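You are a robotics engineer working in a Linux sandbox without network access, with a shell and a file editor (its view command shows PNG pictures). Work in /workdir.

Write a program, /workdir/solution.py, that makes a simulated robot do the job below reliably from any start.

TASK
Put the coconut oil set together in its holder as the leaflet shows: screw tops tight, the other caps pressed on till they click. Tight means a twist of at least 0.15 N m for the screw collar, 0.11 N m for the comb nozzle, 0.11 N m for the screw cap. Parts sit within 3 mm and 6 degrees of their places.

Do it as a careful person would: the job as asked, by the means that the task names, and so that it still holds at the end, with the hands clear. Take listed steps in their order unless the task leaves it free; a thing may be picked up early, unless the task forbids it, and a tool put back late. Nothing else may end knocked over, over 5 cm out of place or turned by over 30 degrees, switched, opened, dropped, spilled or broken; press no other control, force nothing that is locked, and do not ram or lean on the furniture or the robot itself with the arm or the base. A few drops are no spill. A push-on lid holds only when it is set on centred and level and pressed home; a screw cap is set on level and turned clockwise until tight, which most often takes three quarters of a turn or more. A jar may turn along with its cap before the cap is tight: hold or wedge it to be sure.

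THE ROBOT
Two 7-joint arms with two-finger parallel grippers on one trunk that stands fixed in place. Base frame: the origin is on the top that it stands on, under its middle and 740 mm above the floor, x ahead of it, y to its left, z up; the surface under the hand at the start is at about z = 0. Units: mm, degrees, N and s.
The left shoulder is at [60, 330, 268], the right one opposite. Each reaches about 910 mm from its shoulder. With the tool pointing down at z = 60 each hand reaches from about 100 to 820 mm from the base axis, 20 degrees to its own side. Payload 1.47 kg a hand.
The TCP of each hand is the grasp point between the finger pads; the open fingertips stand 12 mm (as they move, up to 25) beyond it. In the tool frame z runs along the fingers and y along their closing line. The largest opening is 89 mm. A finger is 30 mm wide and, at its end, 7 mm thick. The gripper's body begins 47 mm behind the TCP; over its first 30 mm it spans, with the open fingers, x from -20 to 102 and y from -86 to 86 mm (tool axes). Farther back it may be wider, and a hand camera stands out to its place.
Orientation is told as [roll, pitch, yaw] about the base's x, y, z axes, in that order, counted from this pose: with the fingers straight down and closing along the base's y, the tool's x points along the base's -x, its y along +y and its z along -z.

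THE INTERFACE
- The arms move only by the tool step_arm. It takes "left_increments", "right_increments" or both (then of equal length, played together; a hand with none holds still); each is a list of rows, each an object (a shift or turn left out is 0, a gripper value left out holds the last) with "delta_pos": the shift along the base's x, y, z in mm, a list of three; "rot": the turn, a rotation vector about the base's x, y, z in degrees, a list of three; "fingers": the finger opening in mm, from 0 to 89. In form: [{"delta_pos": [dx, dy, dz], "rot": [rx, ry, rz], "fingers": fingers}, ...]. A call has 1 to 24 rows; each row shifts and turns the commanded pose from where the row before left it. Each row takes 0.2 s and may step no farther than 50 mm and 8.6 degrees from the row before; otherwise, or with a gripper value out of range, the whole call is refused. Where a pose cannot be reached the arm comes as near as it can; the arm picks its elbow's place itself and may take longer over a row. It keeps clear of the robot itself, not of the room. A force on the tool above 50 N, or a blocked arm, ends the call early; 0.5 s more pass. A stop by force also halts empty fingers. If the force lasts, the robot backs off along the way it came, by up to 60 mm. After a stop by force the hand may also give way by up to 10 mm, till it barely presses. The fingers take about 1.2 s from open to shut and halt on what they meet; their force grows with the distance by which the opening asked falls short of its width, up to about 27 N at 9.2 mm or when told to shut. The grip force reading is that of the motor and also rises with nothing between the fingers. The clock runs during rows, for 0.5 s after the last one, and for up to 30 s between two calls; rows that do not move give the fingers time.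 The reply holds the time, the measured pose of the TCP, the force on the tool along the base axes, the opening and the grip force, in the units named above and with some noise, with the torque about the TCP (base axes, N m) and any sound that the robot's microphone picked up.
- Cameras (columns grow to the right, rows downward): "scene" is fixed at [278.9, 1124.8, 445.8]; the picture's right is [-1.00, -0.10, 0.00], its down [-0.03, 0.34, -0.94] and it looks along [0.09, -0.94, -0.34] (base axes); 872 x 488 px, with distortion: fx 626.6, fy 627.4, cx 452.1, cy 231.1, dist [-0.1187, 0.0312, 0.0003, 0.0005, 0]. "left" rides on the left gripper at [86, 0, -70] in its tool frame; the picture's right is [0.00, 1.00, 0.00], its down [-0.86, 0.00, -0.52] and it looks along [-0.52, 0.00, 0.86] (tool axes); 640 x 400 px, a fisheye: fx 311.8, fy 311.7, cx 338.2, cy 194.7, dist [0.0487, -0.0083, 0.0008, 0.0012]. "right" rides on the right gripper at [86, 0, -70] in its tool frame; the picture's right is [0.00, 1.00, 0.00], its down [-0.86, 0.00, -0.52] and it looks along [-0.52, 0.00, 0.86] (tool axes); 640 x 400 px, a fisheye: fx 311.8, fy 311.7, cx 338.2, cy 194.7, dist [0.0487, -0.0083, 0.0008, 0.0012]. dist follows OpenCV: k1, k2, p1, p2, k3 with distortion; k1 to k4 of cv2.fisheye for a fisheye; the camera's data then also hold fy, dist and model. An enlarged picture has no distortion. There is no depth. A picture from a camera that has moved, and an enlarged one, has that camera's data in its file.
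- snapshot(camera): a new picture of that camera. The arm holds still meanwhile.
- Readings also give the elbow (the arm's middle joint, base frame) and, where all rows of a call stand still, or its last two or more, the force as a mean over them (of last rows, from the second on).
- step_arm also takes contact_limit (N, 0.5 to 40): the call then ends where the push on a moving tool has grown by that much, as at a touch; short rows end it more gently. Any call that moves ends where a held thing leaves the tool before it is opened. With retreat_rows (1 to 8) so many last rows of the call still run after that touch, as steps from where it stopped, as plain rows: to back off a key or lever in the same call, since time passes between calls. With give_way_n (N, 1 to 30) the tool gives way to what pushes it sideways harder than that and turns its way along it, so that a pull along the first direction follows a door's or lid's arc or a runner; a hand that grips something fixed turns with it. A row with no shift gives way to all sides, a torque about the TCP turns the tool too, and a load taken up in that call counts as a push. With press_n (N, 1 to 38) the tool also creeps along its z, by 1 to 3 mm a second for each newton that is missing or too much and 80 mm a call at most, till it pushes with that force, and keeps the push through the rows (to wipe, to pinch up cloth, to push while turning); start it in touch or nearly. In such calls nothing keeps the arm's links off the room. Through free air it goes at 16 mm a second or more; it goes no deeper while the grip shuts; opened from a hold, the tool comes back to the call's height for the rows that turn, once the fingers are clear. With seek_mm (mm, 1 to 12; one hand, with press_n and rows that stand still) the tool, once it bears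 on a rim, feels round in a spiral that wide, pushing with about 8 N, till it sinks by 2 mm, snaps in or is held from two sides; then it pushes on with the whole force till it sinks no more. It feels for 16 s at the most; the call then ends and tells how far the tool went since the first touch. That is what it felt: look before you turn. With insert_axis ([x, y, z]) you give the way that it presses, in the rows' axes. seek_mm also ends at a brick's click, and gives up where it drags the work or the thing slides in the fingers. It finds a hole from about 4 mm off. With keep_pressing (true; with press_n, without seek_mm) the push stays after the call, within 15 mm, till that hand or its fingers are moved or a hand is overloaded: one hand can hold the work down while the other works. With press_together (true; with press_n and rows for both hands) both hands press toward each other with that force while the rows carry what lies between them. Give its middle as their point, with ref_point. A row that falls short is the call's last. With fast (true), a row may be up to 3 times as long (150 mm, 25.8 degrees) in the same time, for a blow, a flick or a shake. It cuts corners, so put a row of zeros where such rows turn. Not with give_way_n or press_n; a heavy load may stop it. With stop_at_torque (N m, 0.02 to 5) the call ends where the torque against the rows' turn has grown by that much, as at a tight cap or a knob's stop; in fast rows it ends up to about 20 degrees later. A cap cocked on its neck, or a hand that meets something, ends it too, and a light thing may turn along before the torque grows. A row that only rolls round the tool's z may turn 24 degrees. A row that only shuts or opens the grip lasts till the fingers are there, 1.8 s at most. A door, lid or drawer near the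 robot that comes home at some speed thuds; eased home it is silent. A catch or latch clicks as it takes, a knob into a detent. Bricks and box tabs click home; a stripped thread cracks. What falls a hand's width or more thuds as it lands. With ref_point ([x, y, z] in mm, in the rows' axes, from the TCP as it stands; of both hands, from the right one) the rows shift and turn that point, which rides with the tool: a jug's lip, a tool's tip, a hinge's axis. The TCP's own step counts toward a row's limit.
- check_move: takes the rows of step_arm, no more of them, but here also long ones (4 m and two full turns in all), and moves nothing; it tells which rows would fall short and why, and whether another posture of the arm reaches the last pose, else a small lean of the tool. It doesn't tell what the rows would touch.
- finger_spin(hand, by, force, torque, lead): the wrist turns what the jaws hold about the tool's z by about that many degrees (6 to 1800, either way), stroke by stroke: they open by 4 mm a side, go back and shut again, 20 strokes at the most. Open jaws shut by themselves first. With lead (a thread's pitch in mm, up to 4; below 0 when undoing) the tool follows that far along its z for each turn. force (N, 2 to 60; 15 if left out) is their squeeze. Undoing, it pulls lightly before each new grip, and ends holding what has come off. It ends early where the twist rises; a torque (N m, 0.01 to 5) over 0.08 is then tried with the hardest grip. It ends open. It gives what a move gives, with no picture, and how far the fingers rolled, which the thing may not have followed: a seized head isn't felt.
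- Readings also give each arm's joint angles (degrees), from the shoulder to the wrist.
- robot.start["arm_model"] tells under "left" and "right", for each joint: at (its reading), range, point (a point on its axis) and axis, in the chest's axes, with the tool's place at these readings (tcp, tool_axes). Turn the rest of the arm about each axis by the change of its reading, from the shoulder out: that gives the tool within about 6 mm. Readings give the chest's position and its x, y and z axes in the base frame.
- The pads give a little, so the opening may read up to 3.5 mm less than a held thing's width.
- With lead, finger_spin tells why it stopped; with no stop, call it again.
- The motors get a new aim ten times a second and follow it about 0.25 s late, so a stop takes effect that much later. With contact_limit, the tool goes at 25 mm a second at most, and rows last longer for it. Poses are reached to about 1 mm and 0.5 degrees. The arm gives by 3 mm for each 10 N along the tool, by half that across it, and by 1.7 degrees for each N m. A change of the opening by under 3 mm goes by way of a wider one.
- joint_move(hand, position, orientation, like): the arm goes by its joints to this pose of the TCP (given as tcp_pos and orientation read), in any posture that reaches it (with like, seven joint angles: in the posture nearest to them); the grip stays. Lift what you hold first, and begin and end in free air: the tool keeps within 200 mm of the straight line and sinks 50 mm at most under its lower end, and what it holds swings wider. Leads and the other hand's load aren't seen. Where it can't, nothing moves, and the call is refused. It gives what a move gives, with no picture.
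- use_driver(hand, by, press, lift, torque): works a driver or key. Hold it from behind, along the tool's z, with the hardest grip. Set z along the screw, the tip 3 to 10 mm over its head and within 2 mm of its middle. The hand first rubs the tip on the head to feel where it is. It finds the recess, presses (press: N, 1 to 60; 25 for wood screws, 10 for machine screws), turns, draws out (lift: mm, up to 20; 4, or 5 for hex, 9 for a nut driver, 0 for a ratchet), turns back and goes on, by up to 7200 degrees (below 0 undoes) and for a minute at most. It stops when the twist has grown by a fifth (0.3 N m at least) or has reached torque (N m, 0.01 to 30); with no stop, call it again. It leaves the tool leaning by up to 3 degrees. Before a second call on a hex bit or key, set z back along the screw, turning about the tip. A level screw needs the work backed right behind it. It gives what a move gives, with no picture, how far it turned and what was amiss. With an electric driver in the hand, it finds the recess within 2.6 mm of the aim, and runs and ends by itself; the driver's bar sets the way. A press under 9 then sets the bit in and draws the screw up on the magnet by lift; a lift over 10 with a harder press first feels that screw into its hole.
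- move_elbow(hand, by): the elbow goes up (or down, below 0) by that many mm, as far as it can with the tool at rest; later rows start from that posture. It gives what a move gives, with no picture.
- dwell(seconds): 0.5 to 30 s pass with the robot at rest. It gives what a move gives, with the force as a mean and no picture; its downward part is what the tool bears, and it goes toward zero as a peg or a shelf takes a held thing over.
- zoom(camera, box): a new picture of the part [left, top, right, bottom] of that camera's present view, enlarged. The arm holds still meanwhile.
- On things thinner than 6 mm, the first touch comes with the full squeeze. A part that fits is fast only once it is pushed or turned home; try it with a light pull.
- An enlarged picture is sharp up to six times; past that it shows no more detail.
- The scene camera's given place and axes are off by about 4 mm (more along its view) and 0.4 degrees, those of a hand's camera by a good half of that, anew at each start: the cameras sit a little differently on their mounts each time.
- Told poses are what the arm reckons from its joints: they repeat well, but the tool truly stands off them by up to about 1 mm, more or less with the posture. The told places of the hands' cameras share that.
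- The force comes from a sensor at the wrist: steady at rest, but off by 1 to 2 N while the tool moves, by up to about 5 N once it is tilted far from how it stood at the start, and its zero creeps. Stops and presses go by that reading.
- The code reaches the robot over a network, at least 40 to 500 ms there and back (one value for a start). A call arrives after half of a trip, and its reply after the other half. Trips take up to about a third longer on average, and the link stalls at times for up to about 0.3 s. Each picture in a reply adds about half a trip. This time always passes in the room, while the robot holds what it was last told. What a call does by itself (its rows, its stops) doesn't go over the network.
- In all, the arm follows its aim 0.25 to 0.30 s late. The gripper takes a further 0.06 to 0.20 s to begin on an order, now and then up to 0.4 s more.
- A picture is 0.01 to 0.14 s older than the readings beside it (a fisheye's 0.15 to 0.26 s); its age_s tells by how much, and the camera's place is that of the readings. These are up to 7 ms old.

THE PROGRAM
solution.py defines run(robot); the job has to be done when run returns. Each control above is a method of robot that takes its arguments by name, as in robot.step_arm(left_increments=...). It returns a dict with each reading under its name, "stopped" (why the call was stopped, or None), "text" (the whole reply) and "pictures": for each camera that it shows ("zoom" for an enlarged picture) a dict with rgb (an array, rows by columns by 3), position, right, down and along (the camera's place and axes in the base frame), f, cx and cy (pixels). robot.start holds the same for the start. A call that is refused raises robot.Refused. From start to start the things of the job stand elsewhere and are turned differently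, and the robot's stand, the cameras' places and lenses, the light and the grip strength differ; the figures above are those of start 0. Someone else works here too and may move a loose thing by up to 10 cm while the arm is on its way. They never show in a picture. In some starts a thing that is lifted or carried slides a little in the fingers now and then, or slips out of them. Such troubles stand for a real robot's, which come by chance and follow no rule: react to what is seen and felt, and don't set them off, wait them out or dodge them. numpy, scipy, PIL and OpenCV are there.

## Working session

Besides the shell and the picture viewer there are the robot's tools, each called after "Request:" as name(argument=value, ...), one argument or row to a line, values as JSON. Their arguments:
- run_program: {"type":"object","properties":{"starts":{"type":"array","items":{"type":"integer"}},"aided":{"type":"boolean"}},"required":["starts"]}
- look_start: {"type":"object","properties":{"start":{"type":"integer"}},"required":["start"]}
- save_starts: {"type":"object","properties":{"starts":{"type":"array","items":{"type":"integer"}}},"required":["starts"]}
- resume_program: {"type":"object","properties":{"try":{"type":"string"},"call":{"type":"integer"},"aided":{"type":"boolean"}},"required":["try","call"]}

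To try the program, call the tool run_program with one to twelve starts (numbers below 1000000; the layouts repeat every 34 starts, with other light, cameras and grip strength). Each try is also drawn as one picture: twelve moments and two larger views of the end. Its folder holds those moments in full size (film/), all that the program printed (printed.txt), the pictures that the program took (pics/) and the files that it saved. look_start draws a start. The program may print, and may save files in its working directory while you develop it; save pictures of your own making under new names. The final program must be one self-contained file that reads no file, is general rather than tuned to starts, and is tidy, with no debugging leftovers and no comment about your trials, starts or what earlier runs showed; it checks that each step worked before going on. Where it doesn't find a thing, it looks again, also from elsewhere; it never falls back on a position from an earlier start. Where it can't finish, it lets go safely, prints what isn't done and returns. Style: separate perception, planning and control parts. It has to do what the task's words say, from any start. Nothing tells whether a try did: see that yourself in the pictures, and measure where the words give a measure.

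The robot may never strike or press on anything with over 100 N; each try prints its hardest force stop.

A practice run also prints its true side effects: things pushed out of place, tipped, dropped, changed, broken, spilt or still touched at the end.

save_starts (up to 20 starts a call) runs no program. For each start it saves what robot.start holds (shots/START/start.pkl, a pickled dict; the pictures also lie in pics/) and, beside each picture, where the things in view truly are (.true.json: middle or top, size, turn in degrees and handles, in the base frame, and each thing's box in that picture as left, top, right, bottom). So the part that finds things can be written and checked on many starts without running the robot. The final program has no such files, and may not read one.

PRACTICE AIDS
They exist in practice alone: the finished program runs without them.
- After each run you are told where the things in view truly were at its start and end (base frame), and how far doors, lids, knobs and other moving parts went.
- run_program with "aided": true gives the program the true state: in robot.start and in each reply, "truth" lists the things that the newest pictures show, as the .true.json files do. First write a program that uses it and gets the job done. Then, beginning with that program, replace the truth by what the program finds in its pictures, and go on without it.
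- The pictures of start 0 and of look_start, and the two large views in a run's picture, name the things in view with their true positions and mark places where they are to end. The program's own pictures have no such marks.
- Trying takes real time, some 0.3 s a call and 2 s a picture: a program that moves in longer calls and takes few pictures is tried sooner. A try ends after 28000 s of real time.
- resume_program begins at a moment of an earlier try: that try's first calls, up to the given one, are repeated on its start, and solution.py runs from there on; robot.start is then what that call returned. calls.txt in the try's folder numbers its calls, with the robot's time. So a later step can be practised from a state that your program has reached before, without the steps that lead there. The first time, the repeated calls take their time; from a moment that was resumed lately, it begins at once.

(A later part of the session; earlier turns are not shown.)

```bash
cd /workdir && cat src/52_world.py src/60_control.py src/62_eye.py src/64_crew.py src/66_scout.py
```

```text
class World:
    """Where the things are, as far as they have been found."""

    def __init__(self, table):
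        self.table = table
        self.places, self.lost_near = {}, {}

    def covers(self, skip=()):
        return [(SHAPES[name], pose) for name, pose in self.places.items() if name not in skip]

    def solids(self, skip=()):
        """All that an arm has to keep clear of, besides the robot."""
        return self.table.walls() + [piece.solid(pose, 6.0 if name == "leaflet" else 1.0) for name, pose in self.places.items()
                                     if name not in skip for piece in SHAPES[name].pieces]

    def blanket(self):
        """A layer over the table in which a thing may stand that has not been seen there."""
        return Wall(-UP, -100.0 if "leaflet" in self.places else -280.0)

    def seat(self, name):
        """The pose of a part that is home."""
        part = PARTS[name]
        return self.places[part.onto] @ Pose((POCKETS.get(name, (0,))[0], 0, part.seat))

    def is_over_its_seat(self, name):
        if not {name, PARTS[name].onto} <= self.places.keys():
            return False
        offset = self.places[name].p - self.seat(name).p
        return np.hypot(*offset[:2]) < 5 and -4 < offset[2] < 16 and self.places[name].tilt < 20

    def in_line_with(self, point):
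        """The parts whose feet lie straight above or below a point."""
        return [name for name, pose in self.places.items() if name in PARTS and np.linalg.norm((pose.p - point)[:2]) < 8]

    def top(self, names):
        return max((self.places[name] @ SHAPES[name].corners)[:, 2].max() for name in names)

    def borne_by(self, name):
        """The parts that stand in or on a thing, and those that stand on them."""
        borne = [other for other, part in PARTS.items() if part.onto == name and self.is_over_its_seat(other)]
        return borne + [further for other in borne for further in self.borne_by(other)]

    def move(self, name, pose):
        """Notes a thing's new place; what it bears goes with it."""
        if name in self.places:
            change = pose @ self.places[name].inverse()
            self.places.update({other: change @ self.places[other] for other in self.borne_by(name)})
        self.places[name] = pose

    def lose(self, name, near):
        """Notes that a thing is not where it was thought to be."""
        self.places.pop(name, None)
        self.lost_near[name] = near


# ======================================================================================
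# Control
# ======================================================================================

class Link:
    """The robot, with its newest readings and a count of the clicks that it has heard."""

    def __init__(self, robot):
        self.robot, self.state, self.clicks = robot, robot.start, 0

    def call(self, name, **arguments):
        try:
            reply = getattr(self.robot, name)(**arguments)
        except self.robot.Refused as refusal:
            raise Refusal(f"{name} was refused: {refusal}") from None
        if "left_tcp_pos" in reply:
            self.state = reply
        self.clicks += any(sound in str(reply.get("heard")) for sound in ("snap", "click"))
        return reply


class Arm:
    """One arm's motions."""

    def __init__(self, link, name):
        self.link, self.name = link, name
        chest = Pose(link.state["chest position"], np.transpose(link.state["chest axes"]))
        self.chain = Chain(link.state["arm_model"][name], chest)
        self.aim = self.pose

    def reading(self, key):
        return np.array(self.link.state[f"{self.name}_{key}"], float)

    @property
    def pose(self):
        return Pose.from_reading(self.reading("tcp_pos"), self.reading("orientation"))

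    @property
    def q(self):
        return self.reading("joint angles")

    @property
    def opening(self):
        return float(self.reading("opening"))

    @property
    def twist(self):
        return float(self.reading("wrist_torque")[2])

    def play(self, rows, **options):
        """Plays the rows; returns the last reply."""
        for first in range(0, len(rows), 24):
            reply = self.link.call("step_arm", **{f"{self.name}_increments": rows[first:first + 24]}, **options)
            for row in rows[first:first + 24]:
                self.aim = Pose(self.aim.p + row.get("delta_pos", 0), turn(row.get("rot", (0, 0, 0))) @ self.aim.R)
            if reply["stopped"] or options.keys() & {"press_n", "give_way_n", "ref_point"}:
                self.aim = self.pose
            if reply["stopped"]:
                break
        return reply

    def rows_to(self, *poses, step=30.0, start=None):
        """The rows that lead through these poses."""
        rows = []
        for a, b in itertools.pairwise((start or self.aim, *poses)):
            shift, rotation = b.p - a.p, turn_vector(b.R @ a.R.T)
            count = int(np.ceil(max(np.linalg.norm(shift) / step, np.linalg.norm(rotation) / 8, 0.001)))
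            rows += [{"delta_pos": (shift / count).tolist(), "rot": (rotation / count).tolist()}] * count
        return rows

    def line(self, *poses, step=30.0, **options):
        """Straight moves that must not be stopped; they end at rest."""
        if self.play(self.rows_to(*poses, step=step) + [{}], **options)["stopped"]:
            raise Trouble(f"the {self.name} hand was stopped on its way")
        if np.linalg.norm(self.pose.p - poses[-1].p) > 6:
            raise Trouble(f"the {self.name} hand fell short of its aim")

    def roll(self, angle, step=24.0, pitch=0.0, **options):
        """Turns the tool clockwise, as seen from above, and follows a thread of this pitch."""
        count = int(np.ceil(abs(angle) / step))
        return self.play([{"rot": [0, 0, -angle / count], "delta_pos": [0, 0, -pitch * angle / count / 360]}] * count, **options)

    def bear(self, pose, force):
        """Aims so far past the pose, at the height that it has now, that the tool pushes straight down with this force."""
        shift, rotation = self.chain.give(self.q, UP * force)
        return self.play(self.rows_to(Pose(np.r_[pose.p[:2], self.pose.p[2]] - shift, turn(-rotation) @ pose.R), step=2.5))

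    def fingers(self, opening):
        return self.play([{"fingers": float(np.clip(opening, 0, FULL_OPENING))}])

    def joints(self, goal):
        """A joint move in hops short enough to be played as they are."""
        start = self.q
        p = self.chain.forward(np.linspace(start, goal, 9))[0]
        if segment_distance(p, p[0], p[-1]).max() > 110 or p[:, 2].min() < min(p[0, 2], p[-1, 2]) - 25:
            self.joints((start + goal) / 2)
            return self.joints(goal)
        position, orientation = self.chain.pose(goal).reading()
        reply = self.link.call("joint_move", hand=self.name, position=position, orientation=orientation,
                               like=np.asarray(goal).tolist())
        self.aim = self.pose if reply["stopped"] else Pose.from_reading(position, orientation)
        if reply["stopped"]:
            raise Trouble(f"the {self.name} arm was stopped on its way")
        return reply


class Eye:
    """A hand's camera; its true place on the hand is found from the sight of the fingers."""

    def __init__(self, link, arm):
        self.link, self.arm = link, arm
        self.lens = Picture(link.state["pictures"][arm.name])
        self.mount = arm.pose.inverse() @ self.lens.pose
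        self.tint = table_tint(self.lens.rgb)
        self.calibrated = False

    def camera(self, tool=None):
        return self.lens.moved((tool or self.arm.pose) @ self.mount)

    def glance(self):
        data = self.link.call("snapshot", camera=self.arm.name)["pictures"][self.arm.name]
        return Picture(data, self.arm.pose @ self.mount)

    def look(self, points, margin=0.0):
        """A close-up of these points and of so many mm round them."""
        points = np.vstack([points + margin * side for side in (*np.eye(3), *-np.eye(3))])
        data = self.link.call("zoom", camera=self.arm.name, box=self.camera().box_round(points))["pictures"]["zoom"]
        return CloseUp(Picture(data, self.arm.pose @ self.mount), self.tint, self.arm.pose, self.arm.opening)

    def calibrate(self):
        """Needs empty fingers, half open and at rest."""
        view = self.look(self.arm.pose @ cuboid((-12, 20), (-44, 44), (-5, 30)).rings.reshape(-1, 3))
        (fingers, tool), knuckles = view.hand
        fitter = Fitter(fingers, [(view.picture, [knuckles])], tool.R)
        fit = fitter.find(tool, (6, 6, 6, 0, 0, 0), 0.8, (4, 4, 4, 0.15, 0.15, 0.15))
        if fit.support > LEAST_SUPPORT:
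            self.mount, self.calibrated = fit.pose.inverse() @ tool @ self.mount, True


class Load(NamedTuple):
    """A part in a hand; `grip` is its pose in the tool frame, which is only roughly known once it is not `firm`."""

    hand: str
    name: str
    grip: Pose
    firm: bool = True


class Crew:
    """Both arms, moved so that they keep clear of each other and of the things."""

    def __init__(self, robot):
        self.link = Link(robot)
        self.arms = {hand: Arm(self.link, hand) for hand in HANDS}
        self.eyes = {hand: Eye(self.link, arm) for hand, arm in self.arms.items()}
        self.stand = stand_solids([arm.chain.shoulder for arm in self.arms.values()])
        pictures = {camera: Picture(data) for camera, data in robot.start["pictures"].items()}
        self.scene_tint = table_tint(pictures["scene"].rgb)
        self.first_views = [self.view(camera, picture) for camera, picture in pictures.items()]
        self.world = World(Table(self.first_views))
        self.planner = Planner(self.world, {hand: arm.chain for hand, arm in self.arms.items()})
        self.load = None

    def outlines(self, camera, q=None):
        """What of the robot may hide the table from a camera, with that camera's arm at q or where it is."""
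        solids, outlines = list(self.stand), []
        for hand, arm in self.arms.items():
            if hand == camera:
                posture = arm.q if q is None else q
                solids += arm.chain.link_solids(posture)
                outlines += outlines_of(hand_covers(arm.pose if q is None else arm.chain.pose(q), arm.opening))
            else:
                solids += arm.chain.solids(arm.q, arm.opening)
        return outlines + [solid.outline() for solid in solids]

    def view(self, camera, picture=None):
        """A wide view from one of the cameras."""
        if camera in HANDS:
            return View(picture or self.eyes[camera].glance(), self.eyes[camera].tint, self.outlines(camera))
        picture = picture or Picture(self.link.call("snapshot", camera=camera)["pictures"][camera])
        return View(picture, self.scene_tint, self.outlines(camera), trust=0.3)

    def wake(self):
        """Raises both hands above all that may stand on the table, and half shuts them."""
        for arm in self.arms.values():
            rows = arm.rows_to(arm.pose.shifted(UP * max(340 - arm.pose.p[2], 0)))
            arm.play(rows + [{"fingers": 50.0}, {}, {}])

    def solids(self, hand):
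        """An arm as it stands, with its load."""
        arm = self.arms[hand]
        solids = arm.chain.solids(arm.q, arm.opening)
        if self.load and self.load.hand == hand:
            balls = load_balls(self.load.name, arm.pose @ self.load.grip)
            solids.append(Capsule(balls[0, :3], balls[-1, :3], balls[0, 3], SELF_GAP))
        return solids

    def check_load(self):
        """Notes it if the load has left the fingers."""
        if self.load and not grips(self.load.name, self.arms[self.load.hand].opening):
            self.world.lose(self.load.name, self.arms[self.load.hand].pose.p)
            self.load = None

    def _route(self, hand, goal):
        arm, load = self.arms[hand], self.load if self.load and self.load.hand == hand else None
        body = self.planner.body(hand, arm.opening, load=load and load_balls(load.name, load.grip),
                                 others=self.solids(other_hand(hand)), travelling=True)
        up = load.grip.R[:, 2] if load and is_upright(arm.pose @ load.grip) and is_upright(arm.chain.pose(goal) @ load.grip) else None
        return Router(body, arm.q, goal, up).route()

    def _reach(self, hand, goals):
        """Brings an arm to the first of these postures that it finds a way to; tells whether it did."""
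        for goal in goals:
            if np.abs(goal - self.arms[hand].q).max() < 1:
                return True
            route = self.planner.room(hand, goal, self.solids(other_hand(hand))) > 0 and self._route(hand, goal)
            if route:
                with contextlib.suppress(Refusal):
                    for q in route:
                        self.arms[hand].joints(q)
                    return True
        return False

    def retire(self, hand):
        """Brings an arm to one of its resting postures."""
        other = other_hand(hand)
        return self._reach(hand, self.planner.rests_for(other, self.arms[other].q[None], self.arms[hand].q)[:3])

    def travel(self, hand, postures):
        """Brings an arm to the first of these postures, with the other arm out of the way of them all."""
        postures, other = np.atleast_2d(postures), other_hand(hand)
        for stuck in (False, True):
            if stuck:
                self.retire(hand)
            way = np.vstack([postures, np.linspace(self.arms[hand].q, postures[0], 8)])
            if stuck or self.planner.room(hand, way, self.solids(other)) < 35:
                self._reach(other, self.planner.rests_for(hand, postures, self.arms[other].q, way)[:3])
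            if self.planner.room(hand, postures, self.solids(other)) > 0 and self._reach(hand, postures[:1]):
                return
        raise Trouble(f"the {hand} arm finds no way")


LEAST_SCORE = 0.15
REACH = 800.0


class Scout:
    """Finds things: picks out candidates in wide views, and goes to where close-ups can bear them out."""

    def __init__(self, crew):
        self.crew, self.world = crew, crew.world
        self.viewpoints = None

    def find_leaflet(self, views):
        """The leaflet is large enough to be told from wide views alone; it faces the robot."""
        guesses = [self.world.places["leaflet"]] if "leaflet" in self.world.places else [
            pose for score, pose in Survey(self.world.table, views).candidates("leaflet", [])
            if score > 0.3 and pose.R[:, 1] @ pose.p > 0]
        if guesses:
            fitter = Fitter(SHAPES["leaflet"], [(view.picture, []) for view in views])
            self.world.places["leaflet"] = fitter.find(guesses[0], (16, 16, 0, 0, 0, 5), 4, keep=2).pose
            for view in views:
                view.picture.forget_edges()

    def search(self, names, views=(), near=None, fallen=False, rounds=10):
        """Looks for these things, first round the point `near`, till all are found or the views run out."""
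        crew, table = self.crew, self.world.table
        survey = Survey(table, list(views) + [crew.view("scene")])
        refuted = {name: [] for name in names}
        self.viewpoints = self.viewpoints or list_viewpoints(crew.planner)
        viewpoints, hands = list(self.viewpoints), [hand for hand in HANDS if crew.arms[hand].pose.p[2] > 100]
        for _ in range(rounds):
            for hand in hands:
                if not crew.eyes[hand].calibrated and abs(crew.arms[hand].opening - 50) < 3:
                    crew.eyes[hand].calibrate()
            survey.views += [crew.view(hand) for hand in hands]
            if "leaflet" not in self.world.places:
                self.find_leaflet(survey.views)
            doubtful = [spot for name in names if name not in self.world.places
                        for spot in self._examine(name, survey, refuted[name], fallen)]
            if all(name in self.world.places for name in names):
                break
            hands = self._go_and_see(viewpoints, self._wanted(survey, doubtful, near))
            if not hands:
                break
        return survey

    def _examine(self, name, survey, refuted, fallen):
        """Takes close-ups of a thing's candidates; returns the spots that call for a better view."""
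        if name == "pump" and not fallen:
            return self._examine_block(refuted)
        doubtful = []
        for score, guess in survey.candidates(name, outlines_of(self.world.covers())):
            if score < LEAST_SCORE or sum(np.linalg.norm(guess.p - spot) < 20 for spot, _ in refuted) >= 2:
                continue
            corners = guess @ SHAPES[name].corners
            view = self._close_up(guess.p, corners, SHAPES[name].height / 2 if fallen else 0, refuted)
            pose = view and view.identify(name, guess, self.world.covers(), fallen)
            if pose:
                self.world.places[name] = pose
                return []
            doubtful.append((score, guess.p))
        return doubtful

    def _examine_block(self, refuted):
        """The pump stands in one of the block's holes."""
        if "block" not in self.world.places:
            return []
        block, covers = self.world.places["block"], self.world.covers()
        holes = [block @ hole for hole in BLOCK_HOLES]
        view = self._close_up(block.p + UP * 70, np.vstack([hole @ SHAPES["pump"].corners[-200:] for hole in holes]), 0, refuted)
        if view:
            fit = max((view.track("pump", hole, covers, 6) for hole in holes), key=lambda fit: fit.support)
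            if view.bears_out("pump", fit, covers):
                self.world.places["pump"] = fit.pose
                return []
        return [(0.5, block.p)]

    def _close_up(self, spot, corners, margin, refuted):
        """A close-up from the hand that sees the spot best, unless it has been looked at from there before."""
        table, known = self.world.table, outlines_of(self.world.covers())
        probes = corners[::max(1, len(corners) // 40)]
        cell = tuple(np.clip(((table.pose.inverse() @ spot)[:2] + table.half) / CELL, 0, np.array(table.cells.shape[:2]) - 1).astype(int))

        def quality(hand):
            camera = self.crew.eyes[hand].camera()
            hidden = ndimage.binary_dilation(table.shadow(camera.pose.p, self.crew.outlines(hand) + known, spot[2] + 8), iterations=3)
            seen_before = any(np.linalg.norm(spot - at) < 20 and np.linalg.norm(camera.pose.p - eye) < 50 for at, eye in refuted)
            return 0.0 if hidden[cell] or seen_before else np.percentile(sharpness(camera, probes), 25)

        best, hand = max((quality(hand), hand) for hand in HANDS)
        if best < SHARP_ENOUGH:
            return None
        view = self.crew.eyes[hand].look(corners, 22 + margin)
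        refuted.append((spot, view.picture.pose.p))
        return view

    def _wanted(self, survey, doubtful, near):
        """A coarse map of where another view would help."""
        table, known = self.world.table, outlines_of(self.world.covers())
        cells = table.cells[::COARSE, ::COARSE]
        seen = sum(weight for _, weight in survey.weights(8, known))[::COARSE, ::COARSE]
        reach = np.min([np.linalg.norm((cells - arm.chain.shoulder)[..., :2], axis=2) for arm in self.crew.arms.values()], 0)
        wanted = np.exp(-seen / 0.2) * np.clip((REACH - reach) / 150, 0, 1) * np.clip(table.margin(cells) / 150, 0, 1)
        if near is not None:
            wanted *= 0.1 + 3 * np.exp(-(np.linalg.norm((cells - near)[..., :2], axis=2) / 150) ** 2)
        for score, spot in doubtful:
            distance = np.linalg.norm((cells - spot)[..., :2], axis=2)
            wanted += 25 * score * (distance < 1.1 * COARSE * CELL)
        return wanted

    def _go_and_see(self, viewpoints, wanted):
        """Moves a hand to the best of the viewpoints left; returns a list of the hands that have moved."""
        crew, known = self.crew, outlines_of(self.world.covers())
        for _ in range(4):
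            index = best_viewpoint(viewpoints, self.world.table, wanted, lambda v: crew.eyes[v.hand].camera(v.tool),
                                   lambda v: crew.outlines(v.hand, v.q) + known)
            if index is None:
                break
            viewpoint = viewpoints.pop(index)
            if crew.load and crew.load.hand == viewpoint.hand:
                continue
            try:
                crew.travel(viewpoint.hand, viewpoint.q)
                return [viewpoint.hand]
            except Trouble as trouble:
                print(trouble)
        return []
```

```bash
cd /workdir && cat src/54_plans.py src/56_views.py
```

```text
SWINGS = (0, -30, 30, -60, 60)
SPARE_OPENING = 14.0
ROLL_LIMIT = 152.0
TRAVEL_HEIGHT = 122.0
HOVER = {"roller": 22.0, "nozzle": 20.0}
LEANS = (0, -15, 15, -30, 30, 45, -45, 60, 70)
RAISING_LEANS = (50, 60, -45, 40, 70, -55)
GOOD_SCORE = 3.0


class Move(NamedTuple):
    """A way to a tool pose: from a height at which the arm may travel to a hover, and on in a straight line."""

    hand: str
    high: Pose
    hover: Pose
    goal: Pose
    postures: np.ndarray
    score: float


class Leg(NamedTuple):
    """How a part is picked up, and where it is then set down on the table unless it goes to its seat."""

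    pick: Move
    spot: np.ndarray | None
    score: float


def other_hand(hand):
    return HANDS[1 - HANDS.index(hand)]


def regrip_opening(name):
    return 50.0 if name == "nozzle" else PARTS[name].width + 10


def fitting_leans(name):
    return LEANS[:1] if PARTS[name].how == "screw" else LEANS[:5]


def ways_to_pick(pose):
    """The leans, each with whether the grasp is shy, for moving a part elsewhere; the plainest come first."""
    if is_upright(pose):
        return [(lean, shy) for shy in (False, True) for lean in LEANS]
    return [(lean, False) for lean in RAISING_LEANS + LEANS[:3] * is_lying(pose)]


def grips(name, opening):
    return -4.0 < opening - PARTS[name].width < 2.0


def is_upright(pose):
    return pose.tilt < 20


def is_inverted(pose):
    return pose.tilt > 160


def is_lying(pose):
    return not (is_upright(pose) or is_inverted(pose))


def bearing(pose):
    """How a part is turned on the table."""
    return heading(pose.R[:, 2]) if is_lying(pose) else pose.yaw


def clear_of_comb(comb, most):
    """How far back, at `most`, the fingers should turn so as not to shut on a comb that is turned by `comb` against them."""
    angles = np.arange(0, most + 1, 3.0)
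    askew = np.abs(wrap(angles - comb, 180))
    return angles[np.argmax(np.where(askew < 26, angles - 2 * askew, -100))]


def lowest(name, pose):
    return (pose @ SHAPES[name].corners)[:, 2].min()


def grasp(name, pose, facing, lean, shy=False):
    """The tool pose that grips a part, reckoned from the fingertips' lower corner; a `shy` one takes less of it."""
    part = PARTS[name]
    tool = Pose.tool((0, 0, 0), facing, lean)
    side = -np.sign(lean) or 1.0
    if is_lying(pose):
        corner = pose @ (0, 0, part.waist)
        corner[2] = max(1.0, corner[2] - 14)
    else:
        corner = pose @ (0, 0, part.reach if is_upright(pose) else SHAPES[name].height - 3)
    corner += side * level(facing) * FINGER_HALF_WIDTH * max(0.0, 1 - abs(lean) / 45)
    if shy:
        corner += side * level(facing) * 9 * (1 - abs(lean) / 90) + UP * np.clip(part.waist - part.reach - 8, 0, 5)
    return tool.shifted(corner - tool @ (side * FINGER_HALF_WIDTH, 0, fingertip(part.width)))


def centred(name, grip):
    """A part's pose in the tool frame once the fingers have pushed it to their middle and turned it square."""
    if name in POCKETS:
        side = max((sign * grip.R[:, k] for k in (0, 1) for sign in (-1, 1)), key=lambda axis: axis[1])
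        grip = grip.turned(np.degrees(np.cross(side, (0, 1, 0))), grip @ (0, 0, PARTS[name].waist))
    return grip.shifted([0, -(grip @ (0, 0, PARTS[name].waist))[1], 0])


def facings(name, pose, lean):
    """The headings that the camera may have in a grasp; a lying part is gripped so that it can be raised."""
    if is_lying(pose):
        return bearing(pose) + np.array([180 * (lean > 0)] if lean else [0, 180])
    if name == "nozzle":
        return pose.yaw + np.add.outer([0, 180], [0, -13, 13, -26, 26]).ravel()
    return pose.yaw + np.arange(0, 360, 90 if name in POCKETS else 15)


def load_balls(name, grip):
    """Balls (x, y, z, radius) that fill a held part, in the tool frame."""
    corners = SHAPES[name].corners
    radius = np.hypot(corners[:, 0], corners[:, 1]).max()
    heights = np.linspace(radius / 2, SHAPES[name].height - radius / 2, 5)
    return np.c_[grip @ np.outer(heights, UP), np.full(5, radius)]


def lowest_finger_point(tool, opening):
    return (tool @ [(x, 0, fingertip(opening)) for x in (-FINGER_HALF_WIDTH, FINGER_HALF_WIDTH)])[:, 2].min()


def between(a, b):
    return Pose((a.p + b.p) / 2, a.R)


def best_of(options):
    return max(filter(None, options), key=lambda option: option.score, default=None)


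def first_good(options):
    """The first option that is good enough, or else the best."""
    poor = []
    for option in filter(None, options):
        if option.score > GOOD_SCORE:
            return option
        poor.append(option)
    return best_of(poor)


class Planner:
    """Chooses hands, grasps and postures. The hand that is not at work waits in one of its resting postures."""

    def __init__(self, world, chains):
        self.world, self.chains = world, chains
        self.stand = stand_solids([chain.shoulder for chain in chains.values()])
        self.rests = {hand: self._rests(hand) for hand in HANDS}
        self.failures = []

    def body(self, hand, opening, skip=(), load=None, others=(), travelling=False):
        """The arm among its obstacles; of the other arm, only the shoulder counts unless `others` are given."""
        shoulder = self.chains[other_hand(hand)].shoulder
        solids = self.world.solids(skip) + self.stand + (list(others) or [Capsule(shoulder, shoulder + 60 * UP, 52, SELF_GAP)])
        return Body(self.chains[hand], solids + [self.world.blanket()] * travelling, opening, load)

    def _rests(self, hand):
        """Postures with the hand high up round its own shoulder, each with the arm's solids."""
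        chain, rests = self.chains[hand], []
        body = Body(chain, self.world.table.walls() + self.stand + [Wall(-UP, -290.0)], FULL_OPENING)
        for azimuth in range(30, -150, -20):
            a = chain.sense * azimuth
            found = body.follow([[Pose.tool(chain.shoulder + reach * level(a) + UP * rise, a)]
                                 for reach, rise in ((230, 170), (410, 110))])
            found = [q[0] for _, gap, _, q in found if gap > 25]
            if rests and not found:
                break
            rests += found
        return [(q, chain.solids(q, FULL_OPENING)) for q in rests]

    def room(self, hand, postures, solids):
        """How far these postures of an arm stay from the solids."""
        return Body(self.chains[hand], [], FULL_OPENING).gap_to(np.atleast_2d(postures), solids).min()

    def rests_for(self, hand, postures, now, way=None):
        """The other arm's resting postures that leave room for these postures, and best for the way there too."""
        way = postures if way is None else way
        rated = [(0.1 * np.abs(q - now)[:4].sum() - min(self.room(hand, way, solids), 60), q)
                 for q, solids in self.rests[other_hand(hand)] if self.room(hand, postures, solids) > 0]
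        return [q for _, q in sorted(rated, key=lambda entry: entry[0])]

    def _distrust(self, hand, goal):
        """How much it speaks against a move that one like it has failed before."""
        return sum(4.0 + 9.0 * (np.linalg.norm(turn_vector(goal.R @ failed.goal.R.T)) < 25) for failed in self.failures
                   if failed.hand == hand and np.linalg.norm((goal.p - failed.goal.p)[:2]) < 25)

    def _best(self, hand, body, hovers, goals, rise, bonus=0.0):
        """The best of the ways to these goals; `rise` is how far over its goal a way has to begin."""
        options = body.follow([[hover, between(hover, goal), goal] for hover, goal in zip(hovers, goals)], SWINGS)
        bonus = bonus - np.array([self._distrust(hand, goal) for goal in goals])
        options.sort(key=lambda option: -option[0] - bonus[option[2]])
        asides = [np.zeros(3)] + [80 * level(a) for a in range(0, 360, 45)]
        moves = []
        for score, _, i, postures in options[:10]:
            if moves and best_of(moves).score > score + bonus[i] - 3:
                break
            hover, goal = hovers[i], goals[i]
            highs = [hover.shifted(aside + UP * max(goal.p[2] + rise - hover.p[2], 0)) for aside in asides]
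            ups = body.follow([[between(hover, high), high] for high in highs], start=postures[0])
            if ups:
                up_score, _, k, up = max(ups, key=lambda option: min(option[0], score) - 8 * (option[2] > 0))
                postures = np.vstack([up[::-1], postures])
                room = max(self.room(hand, postures, solids) for _, solids in self.rests[other_hand(hand)])
                if room > 4:
                    moves.append(Move(hand, highs[k], hover, goal, postures, min(score, up_score + 5, room - 15) + bonus[i]))
        return best_of(moves)

    def pick(self, hand, name, pose, lean=0.0, shy=False):
        """The best way to take hold of a part, or None."""
        opening = PARTS[name].width + SPARE_OPENING
        goals = [grasp(name, pose, facing, lean, shy) for facing in facings(name, pose, lean)]
        depth = (pose @ SHAPES[name].corners)[:, 2].max() + 20 - lowest_finger_point(goals[0], opening)
        if name == "pump" and is_upright(pose):
            hovers = [goal.shifted(UP * 66) for goal in goals]
        else:
            hovers = [goal.shifted(-goal.R[:, 2] * depth) for goal in goals]
        body = self.body(hand, opening, [name] + self.world.in_line_with(pose.p))
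        askew = np.abs(wrap(facings(name, pose, lean) - pose.yaw, 180)) if name == "nozzle" and is_upright(pose) else 0
        return self._best(hand, body, hovers, goals, TRAVEL_HEIGHT - lowest(name, pose), -0.1 * askew - 2 * shy)

    def put(self, hand, name, grip, places, clear, skip=(), bonus=0.0):
        """The best way to bring a held part down into one of these poses from above the height `clear`, or None."""
        goals = [place @ grip.inverse() for place in places]
        low = lowest(name, places[0])
        body = self.body(hand, PARTS[name].width + SPARE_OPENING, [name, *skip])
        return self._best(hand, body, [goal.shifted(UP * (clear - low)) for goal in goals], goals, TRAVEL_HEIGHT - low, bonus)

    def fit(self, hand, name, grip):
        """The best way to bring a held part down to its seat, or None."""
        seat = self.world.seat(name)
        stack = [other for other in self.world.in_line_with(seat.p) if other != name]
        clear = self.world.top(stack + ["holder"]) + HOVER.get(name, 14.0)
        places = [Pose.upright(seat.p, seat.yaw + yaw) for yaw in range(0, 360, 90 if name in POCKETS else 15)]
        if PARTS[name].how != "screw":
            return self.put(hand, name, grip, places, clear, stack)
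        moves = [self.put(hand, name, grip, places[k:k + 6], clear, stack) for k in range(0, len(places), 6)]
        return best_of(self._wound_back(move, name) for move in moves if move)

    def set_down(self, hand, name, grip, spot):
        """The best way to stand a held part on the table, or else to lay it there so that a new grip can raise it."""
        attitude, lay = np.eye(3), grip.R[2, 2] > -0.3
        if lay:
            under = np.cross(grip.R[1], UP)
            under *= np.sign(under @ grip.R[2])
            attitude = turn([0, LYING_TILTS.get(name, (90,))[0], 0]) @ turn(UP * -heading(under))
        places = [Pose(spot, turn(UP * yaw) @ attitude) for yaw in range(0, 360, 30)]
        fingers = lowest_finger_point(places[0] @ grip.inverse(), PARTS[name].width)
        lift = max(-lowest(name, places[0]), 1.0 - fingers)
        places = [place.shifted(UP * lift) for place in places]
        bonus = np.array([-20.0 * (lay and not self.pick(hand, name, place, RAISING_LEANS[0])) for place in places])
        return self.put(hand, name, grip, places, lift + 35, bonus=bonus)

    def regrip(self, name):
        """The best way to take hold of a part that is on its seat, or None."""
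        pose = self.world.places[name]
        return first_good(best_of(self.pick(hand, name, pose, lean) for hand in HANDS) for lean in fitting_leans(name))

    def leg(self, name):
        """The next leg of a part's way to its seat, or None."""
        pose = self.world.places[name]
        fits = functools.cache(lambda hand, lean: self.fit(hand, name, grasp(name, Pose(), 0, lean).inverse()))
        picks = functools.cache(lambda hand, lean, shy: self.pick(hand, name, pose, lean, shy))

        def direct(hand, lean):
            pick = is_upright(pose) and fits(hand, lean) and picks(hand, lean, False)
            return Leg(pick, None, min(fits(hand, lean).score, pick.score)) if pick else None

        def options():
            for lean in fitting_leans(name):
                yield best_of(direct(hand, lean) for hand in HANDS)
                fit = best_of(fits(hand, lean) for hand in HANDS)
                if fit and name != "pump" and not (direct(fit.hand, lean) and direct(fit.hand, lean).score == fit.score):
                    relay = first_good(self._relay(name, best_of(picks(hand, *way) for hand in HANDS), fit.hand, lean)
                                       for way in ways_to_pick(pose))
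                    yield relay and relay._replace(score=min(relay.score, fit.score) - 0.5)

        if name == "pump" and is_lying(pose):
            return first_good(self._raised(name, picks(hand, lean, False)) for lean in RAISING_LEANS for hand in HANDS)
        return first_good(options())

    def _raised(self, name, pick):
        """A leg straight to the seat, for a lying part that cannot stand on the table."""
        fit = pick and self.fit(pick.hand, name, pick.goal.inverse() @ self.world.places[name])
        return fit and Leg(pick, None, min(pick.score, fit.score))

    def _relay(self, name, pick, next_hand, next_lean):
        """A leg to a free spot from which the hand that can fit the part can pick it up."""
        pose = self.world.places[name]
        for spot in self.free_spots(name, pose.p, pick.hand, next_hand)[:6] if pick else ():
            put = self.set_down(pick.hand, name, pick.goal.inverse() @ pose, spot)
            again = put and self.pick(next_hand, name, Pose(spot), next_lean)
            if again and min(put.score, again.score) > GOOD_SCORE:
                return Leg(pick, spot, pick.score)
        return None

    def free_spots(self, name, near, *hands):
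        """Clear places on the table that suit these hands, the best first."""
        cells = self.world.table.cells[::12, ::12].reshape(-1, 3)
        solids = self.world.solids([name]) + self.stand
        room = np.min([solid.distance(cells + UP * z) for solid in solids for z in (10, 90)], 0)
        room = np.minimum(room, self.world.table.margin(cells) - 40)
        offsets = [(cells - self.chains[hand].shoulder)[:, :2] for hand in hands]
        strain = sum(np.abs(np.linalg.norm(v, axis=1) - 420) + 10 * np.maximum(np.abs(heading(v)) - INWARD_LIMIT, 0) for v in offsets)
        cost = strain / len(hands) + 0.1 * np.linalg.norm(cells - near, axis=1) - 2 * np.minimum(room, 130)
        return [cells[i] for i in np.argsort(cost) if room[i] > 50]

    def roll_range(self, hand, name, q, others=()):
        """How far the wrist can turn clockwise, and how far back, with the fingers open for a new grip."""
        chain = self.chains[hand]
        body = self.body(hand, regrip_opening(name), self.world.in_line_with(chain.pose(q).p) + [name], others=others)
        sign = -np.sign(chain.forward(q)[3][0, 6, 2])
        ranges = []
        for direction in (sign, -sign):
            rolls = np.arange(0, ROLL_LIMIT - direction * q[6], 6.0)
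            free = body.gap(q + np.outer(direction * rolls, np.eye(7)[6])) > 4 if len(rolls) else []
            ranges.append(6.0 * max(np.cumprod(free).sum() - 1, 0))
        return ranges

    def _wound_back(self, move, name):
        """The same move with the wrist turned back as far as it can, to leave room for screwing."""
        ahead, back = np.min([self.roll_range(move.hand, name, q) for q in move.postures[[0, 2, -1]]], 0)
        spare = max(back - 12, 0)
        high, hover, goal = (pose.turned(UP * spare, pose.p) for pose in (move.high, move.hover, move.goal))
        roll = np.eye(7)[6] * np.sign(self.chains[move.hand].forward(move.postures[0])[3][0, 6, 2])
        postures = np.vstack([move.postures + spare * roll, move.postures[-1] - np.outer(np.linspace(-back, ahead, 7), roll)])
        return Move(move.hand, high, hover, goal, postures, move.score + 0.1 * min(ahead + back - 200, 40))


COARSE = 6
SHARP_ENOUGH = 0.55


class Viewpoint(NamedTuple):
    hand: str
    q: np.ndarray
    tool: Pose


def list_viewpoints(planner):
    """Postures from which a hand's camera looks down on the table or across it."""
    viewpoints = []
    for hand, chain in planner.chains.items():
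        body = planner.body(hand, 50, travelling=True)
        tools = [Pose.tool((chain.shoulder + reach * level(a)) * [1, 1, 0] + UP * z, a + roll, lean)
                 for a in range(-150, 151, 25) for reach in (270, 410, 550) for roll in (0, -90, 90)
                 for z, lean in ((330, 25), (250, -5))]
        viewpoints += [Viewpoint(hand, q[0], tools[i]) for score, gap, i, q in body.follow([[tool] for tool in tools])
                       if gap > 30 and score > 15 and q[0, 0] < INWARD_LIMIT + 10]
    return viewpoints


def best_viewpoint(viewpoints, table, wanted, camera_at, outlines_at):
    """The index of the viewpoint that shows the most of what is wanted (a map of the table), or None."""
    cells = table.cells[::COARSE, ::COARSE] + UP * 8

    def gains(viewpoint):
        return wanted * np.clip(sharpness(camera_at(viewpoint), cells) / (1.2 * SHARP_ENOUGH), 0, 1) ** 4

    def value(i):
        hidden = table.shadow(camera_at(viewpoints[i]).pose.p, outlines_at(viewpoints[i]), 8, COARSE)
        return gains(viewpoints[i])[~ndimage.binary_dilation(hidden)].sum()

    best, best_value = None, 0.5
    bounds = [gains(viewpoint).sum() for viewpoint in viewpoints]
    for i in np.argsort(bounds)[::-1][:80]:
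        if bounds[i] < 1.15 * best_value:
            break
        best_value, best = max((best_value, best), (value(i), i), key=lambda pair: pair[0])
    return best
```

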